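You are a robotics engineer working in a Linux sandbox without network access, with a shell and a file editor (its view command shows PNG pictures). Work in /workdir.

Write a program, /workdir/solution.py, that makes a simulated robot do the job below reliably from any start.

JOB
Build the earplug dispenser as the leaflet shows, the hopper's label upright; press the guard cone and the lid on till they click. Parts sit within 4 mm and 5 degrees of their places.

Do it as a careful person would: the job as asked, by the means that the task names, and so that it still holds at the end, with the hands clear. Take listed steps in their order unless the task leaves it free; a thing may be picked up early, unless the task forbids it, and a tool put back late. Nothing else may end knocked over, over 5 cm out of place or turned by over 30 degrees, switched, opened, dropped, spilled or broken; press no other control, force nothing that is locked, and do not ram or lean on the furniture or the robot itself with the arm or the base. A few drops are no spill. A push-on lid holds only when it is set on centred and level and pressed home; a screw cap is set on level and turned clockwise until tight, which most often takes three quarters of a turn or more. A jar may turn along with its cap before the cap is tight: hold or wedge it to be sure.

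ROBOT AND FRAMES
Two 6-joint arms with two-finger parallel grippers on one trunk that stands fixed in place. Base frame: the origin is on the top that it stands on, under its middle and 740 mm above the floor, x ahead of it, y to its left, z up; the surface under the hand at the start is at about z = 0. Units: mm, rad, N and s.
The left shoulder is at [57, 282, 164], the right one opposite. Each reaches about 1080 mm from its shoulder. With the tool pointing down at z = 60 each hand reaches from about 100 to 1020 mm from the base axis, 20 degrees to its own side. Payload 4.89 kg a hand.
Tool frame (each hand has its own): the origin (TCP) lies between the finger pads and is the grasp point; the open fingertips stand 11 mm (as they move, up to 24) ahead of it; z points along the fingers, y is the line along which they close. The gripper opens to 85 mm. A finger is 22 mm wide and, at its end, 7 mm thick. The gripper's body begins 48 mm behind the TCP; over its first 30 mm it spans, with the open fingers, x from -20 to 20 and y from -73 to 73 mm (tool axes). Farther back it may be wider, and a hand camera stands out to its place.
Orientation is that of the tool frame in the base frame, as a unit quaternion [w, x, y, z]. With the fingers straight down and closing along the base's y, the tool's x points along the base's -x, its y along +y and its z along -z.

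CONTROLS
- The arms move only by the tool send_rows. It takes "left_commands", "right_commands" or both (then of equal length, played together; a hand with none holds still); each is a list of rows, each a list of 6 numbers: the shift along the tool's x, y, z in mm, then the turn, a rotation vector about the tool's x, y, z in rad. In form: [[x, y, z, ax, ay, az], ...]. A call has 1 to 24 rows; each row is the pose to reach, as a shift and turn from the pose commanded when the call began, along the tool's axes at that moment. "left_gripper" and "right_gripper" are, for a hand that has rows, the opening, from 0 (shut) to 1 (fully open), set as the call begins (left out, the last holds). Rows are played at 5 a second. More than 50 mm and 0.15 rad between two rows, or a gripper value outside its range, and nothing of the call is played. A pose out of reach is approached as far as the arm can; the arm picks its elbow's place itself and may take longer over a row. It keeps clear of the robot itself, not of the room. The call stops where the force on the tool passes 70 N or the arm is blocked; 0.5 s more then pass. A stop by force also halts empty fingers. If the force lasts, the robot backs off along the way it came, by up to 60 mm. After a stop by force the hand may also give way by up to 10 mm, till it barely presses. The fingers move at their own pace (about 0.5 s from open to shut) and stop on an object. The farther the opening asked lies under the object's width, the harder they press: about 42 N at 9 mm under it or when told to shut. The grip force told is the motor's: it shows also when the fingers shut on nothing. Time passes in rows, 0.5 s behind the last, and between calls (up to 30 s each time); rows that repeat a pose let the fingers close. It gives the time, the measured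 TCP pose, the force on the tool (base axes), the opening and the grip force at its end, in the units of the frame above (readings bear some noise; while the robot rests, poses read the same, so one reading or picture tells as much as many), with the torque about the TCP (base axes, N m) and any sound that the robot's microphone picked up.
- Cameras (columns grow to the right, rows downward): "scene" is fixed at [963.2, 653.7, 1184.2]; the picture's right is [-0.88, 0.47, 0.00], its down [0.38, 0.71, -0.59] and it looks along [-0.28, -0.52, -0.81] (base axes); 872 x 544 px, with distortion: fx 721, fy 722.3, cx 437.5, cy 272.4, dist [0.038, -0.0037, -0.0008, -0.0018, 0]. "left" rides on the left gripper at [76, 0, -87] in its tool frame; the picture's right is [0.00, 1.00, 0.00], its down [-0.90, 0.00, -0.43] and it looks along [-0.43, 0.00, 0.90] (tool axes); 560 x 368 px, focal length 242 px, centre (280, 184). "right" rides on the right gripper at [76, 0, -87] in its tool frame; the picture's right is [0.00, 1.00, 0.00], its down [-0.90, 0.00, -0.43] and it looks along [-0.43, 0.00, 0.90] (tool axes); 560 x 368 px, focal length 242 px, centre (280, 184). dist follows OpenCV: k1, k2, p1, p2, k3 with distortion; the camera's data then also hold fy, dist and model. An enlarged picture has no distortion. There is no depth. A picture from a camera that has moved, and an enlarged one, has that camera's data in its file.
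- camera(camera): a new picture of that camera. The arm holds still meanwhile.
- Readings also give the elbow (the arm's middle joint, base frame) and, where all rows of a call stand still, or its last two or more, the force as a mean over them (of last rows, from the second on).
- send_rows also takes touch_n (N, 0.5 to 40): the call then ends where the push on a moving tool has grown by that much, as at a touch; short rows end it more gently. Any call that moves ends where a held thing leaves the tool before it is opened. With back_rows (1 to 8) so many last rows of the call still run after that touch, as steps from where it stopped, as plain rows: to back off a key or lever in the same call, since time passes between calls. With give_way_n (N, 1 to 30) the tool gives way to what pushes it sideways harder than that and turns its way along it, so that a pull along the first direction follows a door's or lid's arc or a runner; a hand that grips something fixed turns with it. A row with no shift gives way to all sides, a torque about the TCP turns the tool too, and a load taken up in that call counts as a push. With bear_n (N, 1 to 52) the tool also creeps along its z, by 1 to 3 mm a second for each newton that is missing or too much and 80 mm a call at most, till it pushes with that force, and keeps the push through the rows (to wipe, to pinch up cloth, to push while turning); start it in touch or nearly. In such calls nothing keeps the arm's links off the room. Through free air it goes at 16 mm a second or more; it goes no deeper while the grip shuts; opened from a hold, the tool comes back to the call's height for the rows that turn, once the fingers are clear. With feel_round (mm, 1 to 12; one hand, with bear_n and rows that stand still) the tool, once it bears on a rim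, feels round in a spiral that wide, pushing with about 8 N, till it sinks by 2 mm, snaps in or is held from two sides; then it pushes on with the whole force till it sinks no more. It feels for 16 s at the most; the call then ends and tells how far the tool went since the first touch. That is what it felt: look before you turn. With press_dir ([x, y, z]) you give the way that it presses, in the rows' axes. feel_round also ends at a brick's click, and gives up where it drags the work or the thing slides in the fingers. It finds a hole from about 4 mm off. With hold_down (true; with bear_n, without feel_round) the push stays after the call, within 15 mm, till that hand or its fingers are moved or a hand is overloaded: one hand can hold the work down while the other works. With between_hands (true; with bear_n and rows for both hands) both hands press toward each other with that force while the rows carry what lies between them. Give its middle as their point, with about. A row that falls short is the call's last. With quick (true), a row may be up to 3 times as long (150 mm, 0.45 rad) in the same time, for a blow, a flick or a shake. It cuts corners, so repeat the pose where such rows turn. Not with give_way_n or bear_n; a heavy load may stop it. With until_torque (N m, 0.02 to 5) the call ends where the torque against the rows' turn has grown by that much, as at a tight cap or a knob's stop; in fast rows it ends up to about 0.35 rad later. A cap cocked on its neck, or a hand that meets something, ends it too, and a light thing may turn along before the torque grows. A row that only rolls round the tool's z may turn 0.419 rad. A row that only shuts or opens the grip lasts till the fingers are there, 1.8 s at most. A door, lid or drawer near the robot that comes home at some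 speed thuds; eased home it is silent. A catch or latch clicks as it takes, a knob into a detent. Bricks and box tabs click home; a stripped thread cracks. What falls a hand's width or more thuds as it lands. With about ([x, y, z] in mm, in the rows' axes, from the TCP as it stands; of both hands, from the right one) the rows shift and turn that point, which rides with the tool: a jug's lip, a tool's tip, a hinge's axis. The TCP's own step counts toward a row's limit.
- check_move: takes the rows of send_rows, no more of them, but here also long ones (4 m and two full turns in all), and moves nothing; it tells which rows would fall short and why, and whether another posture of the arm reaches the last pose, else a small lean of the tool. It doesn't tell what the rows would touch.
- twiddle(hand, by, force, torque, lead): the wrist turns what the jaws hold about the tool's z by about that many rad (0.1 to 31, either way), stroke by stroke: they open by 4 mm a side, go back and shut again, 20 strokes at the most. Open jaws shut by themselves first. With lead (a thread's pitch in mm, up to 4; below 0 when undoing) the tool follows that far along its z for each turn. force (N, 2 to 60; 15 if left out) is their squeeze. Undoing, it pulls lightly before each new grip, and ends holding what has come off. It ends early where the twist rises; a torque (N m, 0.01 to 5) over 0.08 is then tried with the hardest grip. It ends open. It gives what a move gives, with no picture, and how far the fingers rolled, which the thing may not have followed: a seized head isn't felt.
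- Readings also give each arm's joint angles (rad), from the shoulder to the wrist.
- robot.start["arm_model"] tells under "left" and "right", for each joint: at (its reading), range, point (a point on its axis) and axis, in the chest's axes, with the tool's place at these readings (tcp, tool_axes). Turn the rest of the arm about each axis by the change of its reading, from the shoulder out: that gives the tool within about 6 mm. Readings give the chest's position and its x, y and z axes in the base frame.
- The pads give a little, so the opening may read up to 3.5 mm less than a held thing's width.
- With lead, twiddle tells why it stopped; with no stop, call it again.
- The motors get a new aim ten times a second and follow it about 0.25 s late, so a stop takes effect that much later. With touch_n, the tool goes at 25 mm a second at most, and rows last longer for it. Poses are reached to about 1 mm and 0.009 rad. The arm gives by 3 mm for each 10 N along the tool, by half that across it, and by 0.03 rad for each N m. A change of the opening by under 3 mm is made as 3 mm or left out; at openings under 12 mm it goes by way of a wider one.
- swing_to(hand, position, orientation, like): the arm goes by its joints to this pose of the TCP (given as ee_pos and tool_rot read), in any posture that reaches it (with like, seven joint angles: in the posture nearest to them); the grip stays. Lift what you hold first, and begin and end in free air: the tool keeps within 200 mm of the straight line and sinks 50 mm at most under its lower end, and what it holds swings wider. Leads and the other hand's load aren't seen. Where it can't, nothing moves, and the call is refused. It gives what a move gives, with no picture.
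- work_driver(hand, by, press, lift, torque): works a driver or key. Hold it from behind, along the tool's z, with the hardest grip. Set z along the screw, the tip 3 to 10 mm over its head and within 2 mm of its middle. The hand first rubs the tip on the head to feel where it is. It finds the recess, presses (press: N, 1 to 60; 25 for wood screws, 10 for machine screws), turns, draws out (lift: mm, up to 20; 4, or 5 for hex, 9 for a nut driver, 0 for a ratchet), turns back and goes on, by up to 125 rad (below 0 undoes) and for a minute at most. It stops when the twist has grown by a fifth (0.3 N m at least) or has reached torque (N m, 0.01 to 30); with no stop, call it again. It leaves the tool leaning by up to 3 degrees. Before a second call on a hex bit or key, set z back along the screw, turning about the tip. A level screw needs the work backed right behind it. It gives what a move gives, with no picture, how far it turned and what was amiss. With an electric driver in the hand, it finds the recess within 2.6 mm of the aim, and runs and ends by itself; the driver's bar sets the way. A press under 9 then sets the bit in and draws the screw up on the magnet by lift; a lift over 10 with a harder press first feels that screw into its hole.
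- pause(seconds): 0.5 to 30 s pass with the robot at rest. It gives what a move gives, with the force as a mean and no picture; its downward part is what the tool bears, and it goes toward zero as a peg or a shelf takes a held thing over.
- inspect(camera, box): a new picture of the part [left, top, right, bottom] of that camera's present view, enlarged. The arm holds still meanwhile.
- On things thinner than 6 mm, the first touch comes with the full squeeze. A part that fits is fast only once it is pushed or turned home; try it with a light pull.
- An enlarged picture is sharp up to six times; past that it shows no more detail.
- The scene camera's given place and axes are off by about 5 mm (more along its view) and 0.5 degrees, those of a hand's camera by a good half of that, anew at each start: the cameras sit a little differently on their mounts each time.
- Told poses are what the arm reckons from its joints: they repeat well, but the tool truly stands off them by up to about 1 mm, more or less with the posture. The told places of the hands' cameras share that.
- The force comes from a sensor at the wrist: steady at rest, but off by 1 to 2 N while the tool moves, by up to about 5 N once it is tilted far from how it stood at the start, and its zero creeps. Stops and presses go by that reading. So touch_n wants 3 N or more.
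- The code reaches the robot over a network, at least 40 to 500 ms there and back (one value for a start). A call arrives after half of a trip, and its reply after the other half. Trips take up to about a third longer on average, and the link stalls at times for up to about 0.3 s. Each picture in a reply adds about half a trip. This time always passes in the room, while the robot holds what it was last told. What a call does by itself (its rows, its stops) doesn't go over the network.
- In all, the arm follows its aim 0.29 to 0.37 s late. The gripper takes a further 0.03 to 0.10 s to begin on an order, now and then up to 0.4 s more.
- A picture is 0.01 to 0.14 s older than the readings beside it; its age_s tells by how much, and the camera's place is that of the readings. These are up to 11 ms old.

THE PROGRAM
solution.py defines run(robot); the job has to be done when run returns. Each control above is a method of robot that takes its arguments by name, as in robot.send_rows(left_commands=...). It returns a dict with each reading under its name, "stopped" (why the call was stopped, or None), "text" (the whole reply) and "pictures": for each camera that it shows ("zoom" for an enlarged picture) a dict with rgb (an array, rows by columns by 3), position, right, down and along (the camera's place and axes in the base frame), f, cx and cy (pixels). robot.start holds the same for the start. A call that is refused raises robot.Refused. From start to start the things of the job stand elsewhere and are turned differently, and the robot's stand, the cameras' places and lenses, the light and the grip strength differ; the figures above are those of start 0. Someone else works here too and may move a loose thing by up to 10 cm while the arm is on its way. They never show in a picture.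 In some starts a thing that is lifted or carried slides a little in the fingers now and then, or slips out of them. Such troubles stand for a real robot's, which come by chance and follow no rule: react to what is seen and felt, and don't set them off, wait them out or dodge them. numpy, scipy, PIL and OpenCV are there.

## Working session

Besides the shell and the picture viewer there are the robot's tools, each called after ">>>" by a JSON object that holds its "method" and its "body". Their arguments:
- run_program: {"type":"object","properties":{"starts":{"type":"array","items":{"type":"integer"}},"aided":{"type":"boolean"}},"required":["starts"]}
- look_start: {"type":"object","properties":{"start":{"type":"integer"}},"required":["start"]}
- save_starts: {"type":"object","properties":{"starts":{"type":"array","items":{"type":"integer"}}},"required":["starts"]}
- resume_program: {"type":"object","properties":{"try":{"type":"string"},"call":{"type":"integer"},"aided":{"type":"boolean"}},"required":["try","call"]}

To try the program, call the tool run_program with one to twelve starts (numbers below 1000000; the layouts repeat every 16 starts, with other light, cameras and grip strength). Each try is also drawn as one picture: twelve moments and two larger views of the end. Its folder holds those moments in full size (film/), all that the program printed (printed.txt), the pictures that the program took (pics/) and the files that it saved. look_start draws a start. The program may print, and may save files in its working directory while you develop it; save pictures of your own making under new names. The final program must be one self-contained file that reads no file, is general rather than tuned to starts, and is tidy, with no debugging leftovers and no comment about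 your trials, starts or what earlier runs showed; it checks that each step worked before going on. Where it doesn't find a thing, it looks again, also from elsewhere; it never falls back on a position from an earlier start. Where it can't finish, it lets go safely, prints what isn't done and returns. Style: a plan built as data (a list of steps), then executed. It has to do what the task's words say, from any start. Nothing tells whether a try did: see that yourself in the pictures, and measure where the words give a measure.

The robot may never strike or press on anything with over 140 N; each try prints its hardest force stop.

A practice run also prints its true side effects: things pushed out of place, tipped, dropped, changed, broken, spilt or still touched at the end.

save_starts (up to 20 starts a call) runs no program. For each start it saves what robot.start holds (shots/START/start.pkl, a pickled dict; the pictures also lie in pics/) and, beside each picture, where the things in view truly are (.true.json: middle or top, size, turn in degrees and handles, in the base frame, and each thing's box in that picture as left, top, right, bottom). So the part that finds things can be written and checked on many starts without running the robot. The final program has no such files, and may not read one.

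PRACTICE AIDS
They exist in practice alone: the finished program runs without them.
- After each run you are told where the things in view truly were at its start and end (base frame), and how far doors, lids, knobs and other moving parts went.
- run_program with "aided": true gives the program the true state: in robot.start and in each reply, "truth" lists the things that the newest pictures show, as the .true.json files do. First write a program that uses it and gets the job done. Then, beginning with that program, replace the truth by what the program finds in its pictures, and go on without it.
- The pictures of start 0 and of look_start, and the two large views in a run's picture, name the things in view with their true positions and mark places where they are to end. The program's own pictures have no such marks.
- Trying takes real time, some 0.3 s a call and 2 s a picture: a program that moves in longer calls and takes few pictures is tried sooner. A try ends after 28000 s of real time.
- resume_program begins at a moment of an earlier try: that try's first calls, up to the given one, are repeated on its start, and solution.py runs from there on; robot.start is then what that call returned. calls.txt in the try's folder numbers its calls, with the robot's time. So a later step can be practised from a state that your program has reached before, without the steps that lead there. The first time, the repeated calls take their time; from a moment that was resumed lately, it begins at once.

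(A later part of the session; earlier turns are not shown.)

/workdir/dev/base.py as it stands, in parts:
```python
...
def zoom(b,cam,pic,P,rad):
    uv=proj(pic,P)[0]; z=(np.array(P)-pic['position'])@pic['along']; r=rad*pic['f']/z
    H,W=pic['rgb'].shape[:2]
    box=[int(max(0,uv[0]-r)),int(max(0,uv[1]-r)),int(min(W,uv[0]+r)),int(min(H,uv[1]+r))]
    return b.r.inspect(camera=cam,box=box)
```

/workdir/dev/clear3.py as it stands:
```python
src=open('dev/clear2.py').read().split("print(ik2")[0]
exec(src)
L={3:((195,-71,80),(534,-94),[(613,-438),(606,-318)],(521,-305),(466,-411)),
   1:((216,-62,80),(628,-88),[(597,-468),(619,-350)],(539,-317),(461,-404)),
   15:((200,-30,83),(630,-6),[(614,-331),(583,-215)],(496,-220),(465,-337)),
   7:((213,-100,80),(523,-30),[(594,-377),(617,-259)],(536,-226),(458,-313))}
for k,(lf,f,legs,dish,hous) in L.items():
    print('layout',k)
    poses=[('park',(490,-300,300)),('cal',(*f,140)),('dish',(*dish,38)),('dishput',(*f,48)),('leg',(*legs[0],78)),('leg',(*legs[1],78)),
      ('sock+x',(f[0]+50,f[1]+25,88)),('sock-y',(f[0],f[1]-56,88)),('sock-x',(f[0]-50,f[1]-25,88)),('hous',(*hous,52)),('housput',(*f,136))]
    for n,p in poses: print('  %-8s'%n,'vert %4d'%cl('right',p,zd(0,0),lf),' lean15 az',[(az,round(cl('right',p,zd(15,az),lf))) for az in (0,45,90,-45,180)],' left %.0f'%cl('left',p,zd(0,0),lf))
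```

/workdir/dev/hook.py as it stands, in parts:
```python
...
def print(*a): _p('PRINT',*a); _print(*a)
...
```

View /workdir/runs/035_start115/film.png

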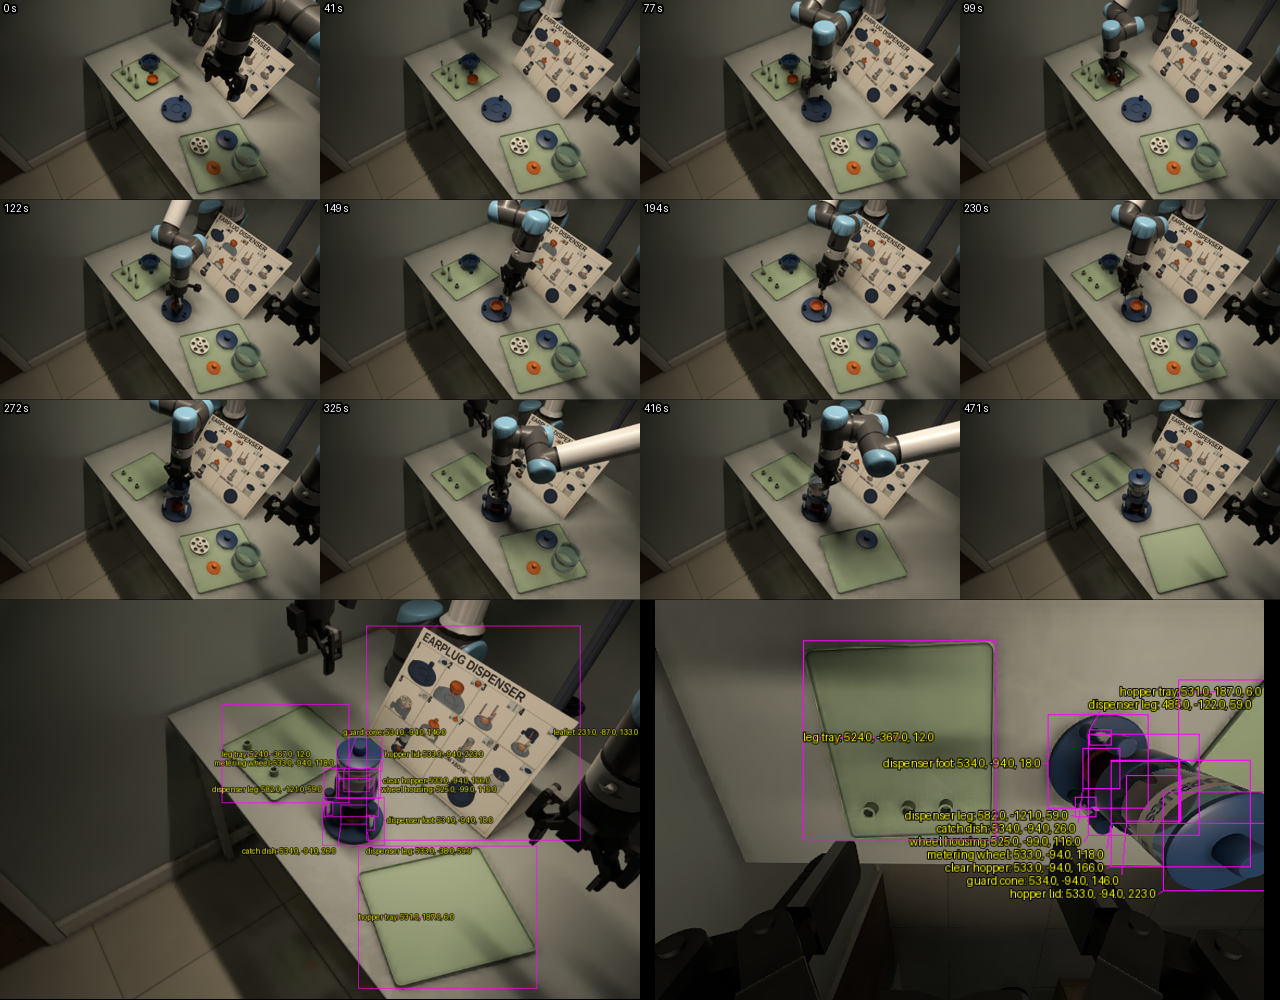

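```bash
cd /workdir && python3 dev/clear3.py; head -c 900 dev/mc.py; echo; cat runs/035_start115/pics/0[0-3]*zoom.json | head -c 1200; ls runs/035_start115/pics | head -20
```

```text
layout 3
  park     vert   15  lean15 az [(0, 26), (45, 10), (90, -2), (-45, 35), (180, 1)]  left nan
  cal      vert   24  lean15 az [(0, 38), (45, 28), (90, 16), (-45, 38), (180, 6)]  left 123
  dish     vert  -24  lean15 az [(0, -23), (45, -32), (90, -35), (-45, -13), (180, -32)]  left 19
  dishput  vert    7  lean15 az [(0, 18), (45, 7), (90, -3), (-45, 21), (180, -8)]  left 99
  leg      vert  -30  lean15 az [(0, -31), (45, -22), (90, -18), (-45, -36), (180, -27)]  left nan
  leg      vert  -34  lean15 az [(0, -30), (45, -36), (90, -38), (-45, -24), (180, -41)]  left nan
  sock+x   vert    2  lean15 az [(0, 15), (45, 6), (90, -5), (-45, 15), (180, -15)]  left 95
  sock-y   vert   10  lean15 az [(0, 20), (45, 9), (90, -2), (-45, 24), (180, -6)]  left 95
  sock-x   vert   28  lean15 az [(0, 40), (45, 28), (90, 17), (-45, 43), (180, 12)]  left 126
  hous     vert  -33  lean15 az [(0, -34), (45, -31), (90, -28), (-45, -28), (180, -35)]  left nan
  housput  vert   23  lean15 az [(0, 37), (45, 27), (90, 15), (-45, 38), (180, 6)]  left 122
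layout 1
  park     vert   37  lean15 az [(0, 47), (45, 31), (90, 20), (-45, 57), (180, 24)]  left nan
  cal      vert   14  lean15 az [(0, 30), (45, 21), (90, 9), (-45, 28), (180, -6)]  left 88
  dish     vert   -7  lean15 az [(0, -6), (45, -14), (90, -17), (-45, 2), (180, -16)]  left 6
  dishput  vert   -1  lean15 az [(0, 10), (45, 1), (90, -8), (-45, 11), (180, -19)]  left 66
  leg      vert  -18  lean15 az [(0, -17), (45, -12), (90, -10), (-45, -20), (180, -18)]  left nan
  leg      vert  -18  lean15 az [(0, -15), (45, -19), (90, -22), (-45, -10), (180, -26)]  left nan
  sock+x   vert   -9  lean15 az [(0, 5), (45, -3), (90, -14), (-45, 4), (180, -30)]  left 58
  sock-y   vert    3  lean15 az [(0, 14), (45, 5), (90, -5), (-45, 16), (180, -15)]  left 57
  sock-x   vert   21  lean15 az [(0, 33), (45, 23), (90, 13), (-45, 34), (180, 3)]  left 95
  hous     vert  -10  lean15 az [(0, -13), (45, -17), (90, -17), (-45, -2), (180, -15)]  left nan
  housput  vert   14  lean15 az [(0, 29), (45, 20), (90, 8), (-45, 28), (180, -6)]  left 87
layout 15
  park     vert   42  lean15 az [(0, 51), (45, 37), (90, 27), (-45, 61), (180, 30)]  left nan
  cal      vert   14  lean15 az [(0, 32), (45, 26), (90, 15), (-45, 26), (180, -9)]  left 73
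  dish     vert   26  lean15 az [(0, 31), (45, 21), (90, 15), (-45, 38), (180, 15)]  left 64
  dishput  vert   -1  lean15 az [(0, 11), (45, 6), (90, -3), (-45, 8), (180, -22)]  left 52
  leg      vert    2  lean15 az [(0, 5), (45, 3), (90, 3), (-45, 7), (180, -2)]  left nan
  leg      vert   14  lean15 az [(0, 22), (45, 14), (90, 8), (-45, 25), (180, 3)]  left 30
  sock+x   vert  -14  lean15 az [(0, 2), (45, -2), (90, -12), (-45, -4), (180, -40)]  left 46
  sock-y   vert    8  lean15 az [(0, 22), (45, 15), (90, 6), (-45, 19), (180, -11)]  left 52
  sock-x   vert   24  lean15 az [(0, 38), (45, 31), (90, 21), (-45, 36), (180, 5)]  left 79
  hous     vert   15  lean15 az [(0, 16), (45, 9), (90, 7), (-45, 25), (180, 10)]  left 31
  housput  vert   14  lean15 az [(0, 31), (45, 25), (90, 14), (-45, 25), (180, -9)]  left 72
layout 7
  park     vert   34  lean15 az [(0, 45), (45, 29), (90, 17), (-45, 53), (180, 20)]  left nan
  cal      vert   50  lean15 az [(0, 64), (45, 56), (90, 44), (-45, 63), (180, 33)]  left 170
  dish     vert    6  lean15 az [(0, 12), (45, 0), (90, -8), (-45, 20), (180, -6)]  left 70
  dishput  vert   36  lean15 az [(0, 47), (45, 38), (90, 27), (-45, 48), (180, 20)]  left 145
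  leg      vert  -29  lean15 az [(0, -26), (45, -38), (90, -45), (-45, -17), (180, -39)]  left nan
  leg      vert  -10  lean15 az [(0, -3), (45, -15), (90, -24), (-45, 3), (180, -24)]  left -0
  sock+x   vert   29  lean15 az [(0, 42), (45, 34), (90, 23), (-45, 42), (180, 11)]  left 141
  sock-y   vert   39  lean15 az [(0, 51), (45, 41), (90, 30), (-45, 53), (180, 23)]  left 145
  sock-x   vert   56  lean15 az [(0, 67), (45, 58), (90, 47), (-45, 68), (180, 40)]  left 173
  hous     vert    7  lean15 az [(0, 10), (45, -5), (90, -12), (-45, 23), (180, -2)]  left 73
  housput  vert   50  lean15 az [(0, 63), (45, 55), (90, 44), (-45, 63), (180, 33)]  left 169
import numpy as np, json
src=open('dev/clear2.py').read().split("print(ik2")[0]; exec(src)
L={2:(222,-94,90),14:(237,-30,97),15:(204,-33,84)}
rows=[]
for i in range(16):
    T=json.load(open(f'shots/{i}/pics/000_scene.true.json'))['things']; d={t['name']:t for t in T}
    lf=L.get(i) or (*d['leaflet']['centre'][:2],d['leaflet']['yaw'])
    f=d['dispenser foot']; legs=[t['centre'][:2] for t in T if t['name']=='dispenser leg']
    fy=np.radians(f['yaw']); socks=[np.array(f['centre'][:2])+56*np.array([np.cos(a+fy),np.sin(a+fy)]) for a in np.radians([90,210,330])]
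    v=[0,0,-1]
    tray=min([cl('right',[*p,78],v,lf) for p in legs]+[cl('right',[*d['catch dish']['centre'][:2],33],v,lf),cl('right',[*d['wheel housing']['centre'][:2],52],v,lf)])
    out=[round(tray)]
    for t in (0,15,25):
        out.append((round(cl('right',[*f['centre'][:2],43],zd(t,0),lf)),round(min(cl('right',[*s,81],zd(t,
{"position": [454.2, -97.3, 285.5], "right": [0.0011, 1.0, -0.0008], "down": [0.9031, -0.0007, 0.4294], "along": [0.4294, -0.0012, -0.9031], "f": 592.7, "cx": 277.5, "cy": 301.8, "age_s": 0.043}{"position": [509.3, -172.3, 226.9], "right": [-0.9632, 0.2686, -0.0036], "down": [0.2406, 0.8688, 0.4329], "along": [0.1194, 0.4161, -0.9014], "f": 484.9, "cx": 285.0, "cy": 242.2, "age_s": 0.018}{"position": [510.7, -24.4, 226.8], "right": [0.9633, 0.2684, -0.0049], "down": [0.2443, -0.869, 0.4305], "along": [0.1113, -0.4159, -0.9026], "f": 516.8, "cx": 285.3, "cy": 258.9, "age_s": 0.029}{"position": [457.0, -94.6, 287.0], "right": [0.0008, 1.0, -0.0007], "down": [0.9029, -0.0005, 0.4298], "along": [0.4298, -0.001, -0.9029], "f": 595.9, "cx": 276.3, "cy": 306.1, "age_s": 0.021}{"position": [512.4, -167.3, 227.4], "right": [-0.962, 0.273, 0.0013], "down": [0.2472, 0.8687, 0.4291], "along": [0.116, 0.4131, -0.9033], "f": 484.9, "cx": 287.0, "cy": 245.2, "age_s": 0.025}{"position": [512.4, -21.1, 226.9], "right": [0.9625, 0.2712, 0.0002], "down": [0.2454, -0.8709, 0.4258], "along": [0.1157, -0.4098, -0.9048], "f": 513.9, "cx": 286.4, "cy": 259.5, "age_s": 0.032}{"position": [444.3, -321.8, 22000_left.json
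000_left.png
000_right.json
000_right.png
000_scene.json
000_scene.png
002_left.json
002_left.png
005_right.json
005_right.png
008_right.json
008_right.png
012_zoom.json
012_zoom.png
016_zoom.json
016_zoom.png
019_zoom.json
019_zoom.png
024_zoom.json
024_zoom.png<string>:11: RuntimeWarning: invalid value encountered in arccos
```

```bash
cd /workdir && cat dev/hook.py
```

```text
# ---- development hook (not part of the final program)
import pickle as _pk, time as _time, traceback as _tb
_LOG={'views':[],'fits':[]}
_TR={'clock':0}
_vinit=View.__init__
def _vi(self,picture,camera,tool,opening):
    _vinit(self,picture,camera,tool,opening); self.idx=len(_LOG['views']); _TR['view']=self.idx
    _LOG['views'].append(dict(f=picture['f'],cx=picture['cx'],cy=picture['cy'],camera=camera,tool=tool,opening=opening,sum=int(np.asarray(picture['rgb']).astype(np.int64).sum()),truth=_TR.get('t'),call=_TR.get('n')))
View.__init__=_vi
def _nm(s): return next((k for k,v in globals().items() if v is s and k.isupper()),None) or s.name
def _show(T): return '%s t%s y%.1f'%(np.round(T[:3,3],1).tolist(),np.round(np.degrees(T[:2,2]),1).tolist(),np.degrees(yaw_of(T)))
def _truth(name):
    key=name.split()[-1]
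    return ' | '.join('%s t%s y%s'%([int(v) for v in x['centre']],x['tilt'],int(x['yaw'])) for x in _TR.get('t') or [] if x['name'].split()[-1]==key)
_OUT=open('trace.txt','w')
_print=print
def _p(*a): _print('%5.0f #%d'%(_TR['clock'],_TR.get('n',0)),*a,file=_OUT,flush=True)
def print(*a): _p('PRINT',*a); _print(*a)
_track=track; _held=track_held; _cands=candidates; _cal=calibrate
def track(shape,expected,view,*a,**k):
    out=_track(shape,expected,view,*a,**k); others=a[1] if len(a)>1 else k.get('others',())
    if not _TR.get('quiet'):
        _LOG['fits'].append(dict(view=view.idx,shape=_nm(shape),place=expected,out=out[1],others=[(_nm(s),p) for s,p in others]))
        _p('   v%d'%view.idx,shape.name,'%.2f'%out[0],_show(out[1]),'moved %.1f'%norm(out[1][:3,3]-expected[:3,3]),'   TRUE',_truth(shape.name))
    return out
def track_held(shape,hold,view,*a,**k):
    out=_held(shape,hold,view,*a,**k)
    _LOG['fits'].append(dict(view=view.idx,shape=_nm(shape),place=view.tool@hold,out=out[1],others=[],hold=hold))
    ch=twist(inv(view.tool)@out[1]@inv(hold))
    _p('   v%d held'%view.idx,shape.name,'%.2f'%out[0],_show(out[1]),'change',ch[:3].round(1).tolist(),np.degrees(ch[3:]).round(1).tolist(),'   TRUE',_truth(shape.name))
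    return out
def candidates(shape,view,*a,**k):
    _TR['quiet']=1; out=_cands(shape,view,*a,**k); _TR['quiet']=0
    for s,p in out[:1]: _LOG['fits'].append(dict(view=view.idx,shape=_nm(shape),place=p,out=p,others=[]))
    if out and out[0][0]>.2: _p('   v%d cands'%view.idx,shape.name,[(round(s,2),p[:3,3].round().astype(int).tolist(),int(np.degrees(tilt_of(p)))) for s,p in out[:3] if s>.2])
    return out
_ly=lying_leg
def lying_leg(view,*a):
    out=_ly(view,*a); _LOG['fits'].append(dict(view=view.idx,shape='LEG',place=out[1],out=out[1],others=[]))
    _p('   v%d lying %.2f'%(view.idx,out[0]),apply(out[1],LEG.middle).round().tolist(),'dir %.0f'%np.degrees(np.arctan2(out[1][1,2],out[1][0,2])),'  TRUE',_truth('leg')); return out
def calibrate(mount,views,foot):
    m,f=_cal(mount,views,foot); _p('   mount',twist(inv(mount)@m).round(4).tolist(),_show(f),[round(v.score(FOOT,f),2) for v,_ in views]); return m,f
def _wrap(name):
    f=getattr(Job,name)
    def g(self,*a,**k):
        _TR['job']=self
        if name=='carry_out': _p('==',a[0].shape.name)
        out=f(self,*a,**k)
        if name=='is_home': _p('   is_home',out,_show(inv(a[1])@self.load.part.place))
        if name=='line_up' and _DROP and _DROP.get('miss') and _TR.setdefault('missed',[]).count(self.load.part)<_DROP['miss'][0] and self.load.part.shape.name in _DROP['miss'][2]:
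            _TR['missed'].append(self.load.part); ang=_TR['rng'].uniform(0,6.28); out=pose(_DROP['miss'][1]*np.array([np.cos(ang),np.sin(ang),0]))@out
            self.carry(raised(out,a[0].depth+6)); _p('      ! forced miss',self.load.part.shape.name)
        return out
    setattr(Job,name,g)
for _n in ('carry_out','is_home','line_up'): _wrap(_n)
_co=Job.close_on
def _c(self,arm,grip):
    g=arm.grip
    def gg(o):
        out=g(o)
        if o==0: _p('   closed',arm.opening,'for',grip.width)
        return out
    arm.grip=gg
    try: return _co(self,arm,grip)
    finally: del arm.grip
Job.close_on=_c
_blot=Job.blot_others
def _b(*a):
    _TR['quiet']=1; _blot(*a); _TR['quiet']=0
Job.blot_others=_b
class _Spy:
    def __init__(s,r): s._r=r; s.start=r.start; s.Refused=r.Refused
    def __getattr__(s,n):
        f=getattr(s._r,n)
        def g(**k):
            j=_TR.get('job'); rep=None
            if _DROP and n=='send_rows' and j and j.load and j.load.part.shape.name in _DROP['shapes'] and j.load.part not in _TR.setdefault('dropped',[]) and len(_TR['dropped'])<_DROP['most']:
                if _TR.get('dl') is not j.load: _TR['dl']=j.load; _TR['dk']=int(_TR['rng'].choice(_DROP['calls']))
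                _TR['dk']-=1
                key=j.load.arm.side+'_commands'
                if _TR['dk']==0 and key in k:
                    _TR['dropped'].append(j.load.part); rows=k[key]; cut=int(_TR['rng'].integers(1,len(rows)+1)); gk=j.load.arm.side+'_gripper'
                    r1=f(**{**k,key:rows[:cut]}); a=_TR['rng'].uniform(0,6.28); tp=_DROP.get('tip',0)*np.array([0,0,0,np.cos(a),np.sin(a),0]); tr=np.outer([1/3,2/3,1,1],tp); f(**{key:tr.tolist()}); r2=f(**{key:[[0]*6]*6,gk:min(1,(j.load.width+(14 if _DROP.get('tip') else 5))/85)}); rep=f(**{key:(-tr).tolist(),gk:0}); _TR['n']+=3; rep['text']+=r1['text']+r2['text']
                    _p('      ! forced drop at',np.round(rep[j.load.arm.side+'_ee_pos']).tolist(),'row',cut,'of',len(rows))
                    _TR['t']=rep.get('truth') or _TR['t']; _p('      ! now',j.load.part.shape.name,_truth(j.load.part.shape.name))
            rep=rep or f(**k); _TR['n']=_TR.get('n',0)+1
            if rep.get('truth'): _TR['t']=rep['truth']
            _TR['clock']=rep.get('clock',_TR['clock'])
            for l in rep['text'].split('\n'):
                if any(w in l for w in ('leant','sound','heard','left the','blocked','slip','felt','feel')) or (l.startswith('stopped') and 'as much as was asked' not in l): _p('      !',n,l[:220])
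            j=_TR.get('job')
            if j and j.load and rep.get('truth') and n=='send_rows':
                side=j.load.arm.side; w,x,y,z=rep[side+'_tool_rot']; T=pose(rep[side+'_ee_pos'],Rotation.from_quat([x,y,z,w]).as_rotvec())
                c=[t for t in rep['truth'] if t['name'].split()[-1]==j.load.part.shape.name.split()[-1]]
                if c:
                    t=min(c,key=lambda t:norm(np.array(t['centre'])-T[:3,3])); h=apply(inv(T),t['centre'])
                    old=_TR.get('h')
                    if old and old[0] is j.load.part and (norm(h-old[1])>1.6 or abs(t['tilt']-old[2])>2): _p('      ~ true in-hand change',(h-old[1]).round(1).tolist(),'tilt',t['tilt'],'open',rep[side+'_opening'],'at',t['centre']); old=None
                    if not old or old[0] is not j.load.part: _TR['h']=(j.load.part,h,t['tilt'])
            elif j and not j.load: _TR['h']=None
            return rep
        return g
_run=run
def run(robot):
    _TR['t']=robot.start.get('truth'); _TR['rng']=np.random.default_rng(int(np.asarray(robot.start['pictures']['left']['rgb']).astype(np.int64).sum()))
    try: _run(_Spy(robot))
    except Exception: print(_tb.format_exc())
    finally: _p('end, cpu %.0f'%_time.process_time()); _pk.dump(_LOG,open('log.pkl','wb'))

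def _scatter(self):
    """dev: drop every leg somewhere on its way and take pictures"""
    self.survey(); self.calibrate(self.right); self.left.mount=self.left.mount
    self.carry_out(PLAN[0],self.parts[1])
    for step,part in zip(PLAN[1:4],self.parts[2:5]):
        try:
            self.pick_up(step,part); self.insert(step,self.foot); self.let_go(); part.built=True
        except Mishap as m:
            x,y=part.place[:2,3]
            self.travel(self.right,tool_at((max(x,420),y,240)),85); v=self.right.look(); _p('   scatter view',v.idx,_truth('leg'))
    for p in LOOKOUTS[:2]:
        self.travel(self.right,tool_at(p),85); v=self.right.look(); _p('   scatter view',v.idx,_truth('leg'))
_build=Job.build
Job.build=lambda self: (_scatter if _DROP and _DROP.get('scatter') else _build)(self)
if _DROP and _DROP.get('steps'):
    _carry=Job.carry_out
    Job.carry_out=lambda self,step,part: _carry(self,step,part) if self.parts.index(part)<=_DROP['steps'] else None
```

```bash
cd /workdir && python3 - <<'E'
import json,glob,os
import numpy as np
from PIL import Image, ImageDraw
for n in range(16):
    T=json.load(open(f'shots/{n}/pics/000_scene.true.json'))['things']
    print(n,[t['tilt'] for t in T if t['name']=='clear hopper'],end='; ')
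print()
feet={112:(502,-23),113:(628,-88),114:(573,-3),115:(534,-94),116:(604,29),117:(505,-35),118:(471,70),119:(523,-30),120:(545,8),121:(608,-22),122:(595,-38),131:(534,-94)}
W,H=260,420
im=Image.new('RGB',(W*6,H*2))
for i,(s,(x,y)) in enumerate(feet.items()):
    d=f'runs/035_start{s}'
    j=json.load(open(d+'/pics/000_scene.json'))
    f=Image.open(sorted(glob.glob(d+'/film/*.png'))[-1]).convert('RGB')
    k=f.width/Image.open(d+'/pics/000_scene.png').width
    p=np.array([x,y,125.])-j['position']; z=p@j['along']; fl=j.get('f',j.get('fx'))
    u,v=(p@j['right']/z*fl+j['cx'])*k,(p@j['down']/z*fl+j['cy'])*k
    r=fl/z*k
    c=f.crop((int(u-95*r),int(v-150*r),int(u+95*r),int(v+157*r))).resize((W,H),Image.LANCZOS)
    c=Image.fromarray((255*(np.asarray(c)/255.)**.7).astype('u1'))
    ImageDraw.Draw(c).text((4,4),str(s),fill='yellow')
    im.paste(c,(W*(i%6),H*(i//6)))
im.save('view/ends035.png')
E
cmp solution.py runs/035_start131/solution.py && echo "file is the one that ran"; grep -nE "open\(|truth|pickle|start ?[0-9]|TODO|debug" solution.py
```

```text
0 [0]; 1 [0]; 2 [0]; 3 [0]; 4 [0]; 5 [0]; 6 [0]; 7 [0]; 8 [0]; 9 [0]; 10 [0]; 11 [0]; 12 [0]; 13 [0]; 14 [0]; 15 [0]; 
file is the one that ran
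```

View /workdir/view/ends035.png

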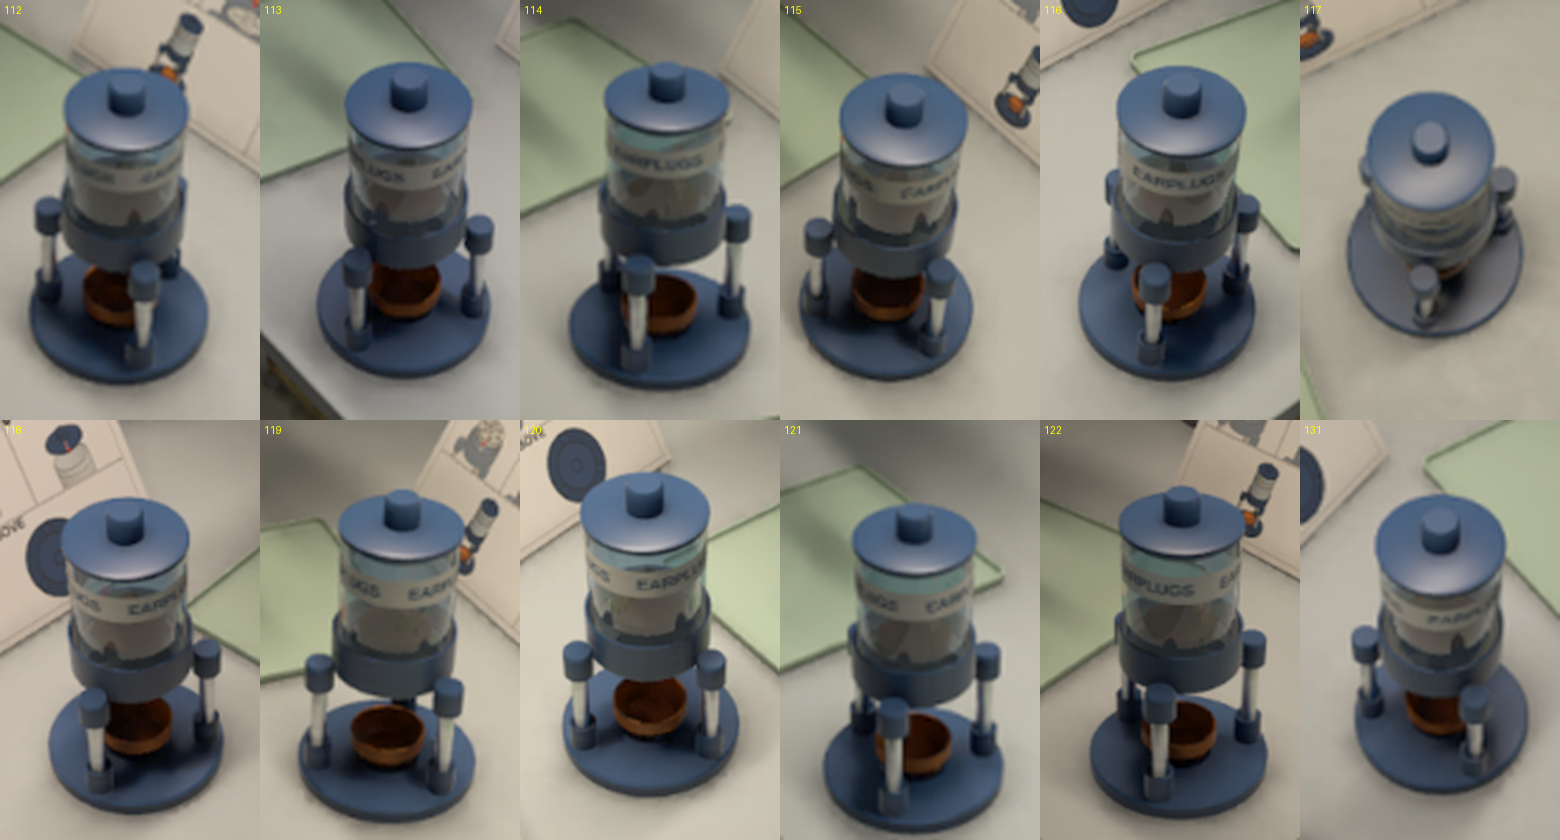

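```bash
cd /workdir && python3 - <<'E'
from PIL import Image, ImageDraw
import glob,os,numpy as np
fs=sorted(glob.glob('runs/035_start117/pics/*zoom.png'))
sel=[fs[-5],fs[-4],fs[-1]]
W,H=600,394
im=Image.new('RGB',(W*3,H))
for i,f in enumerate(sel):
    t=Image.open(f).convert('RGB').resize((W,H),Image.LANCZOS).rotate(180)
    t=Image.fromarray((255*(np.asarray(t)/255.)**.7).astype('u1'))
    ImageDraw.Draw(t).text((4,4),os.path.basename(f)+' (turned so that up is up)',fill='yellow')
    im.paste(t,(W*i,0))
im.save('view/label117.png')
E
```

```text
(no output)
```

View /workdir/view/label117.png

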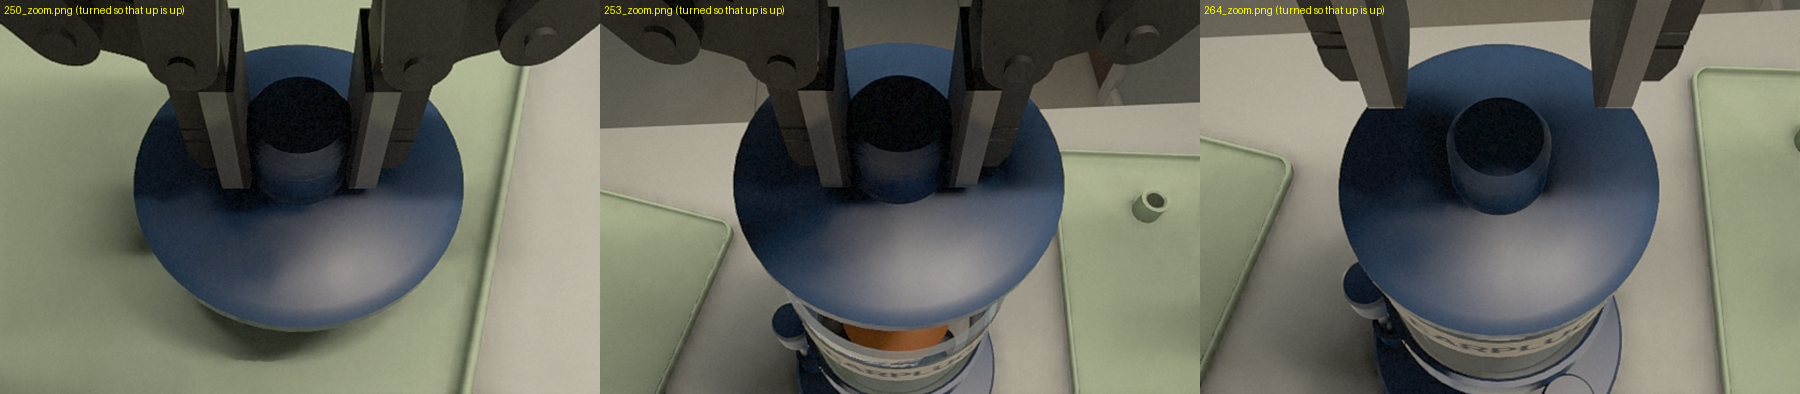

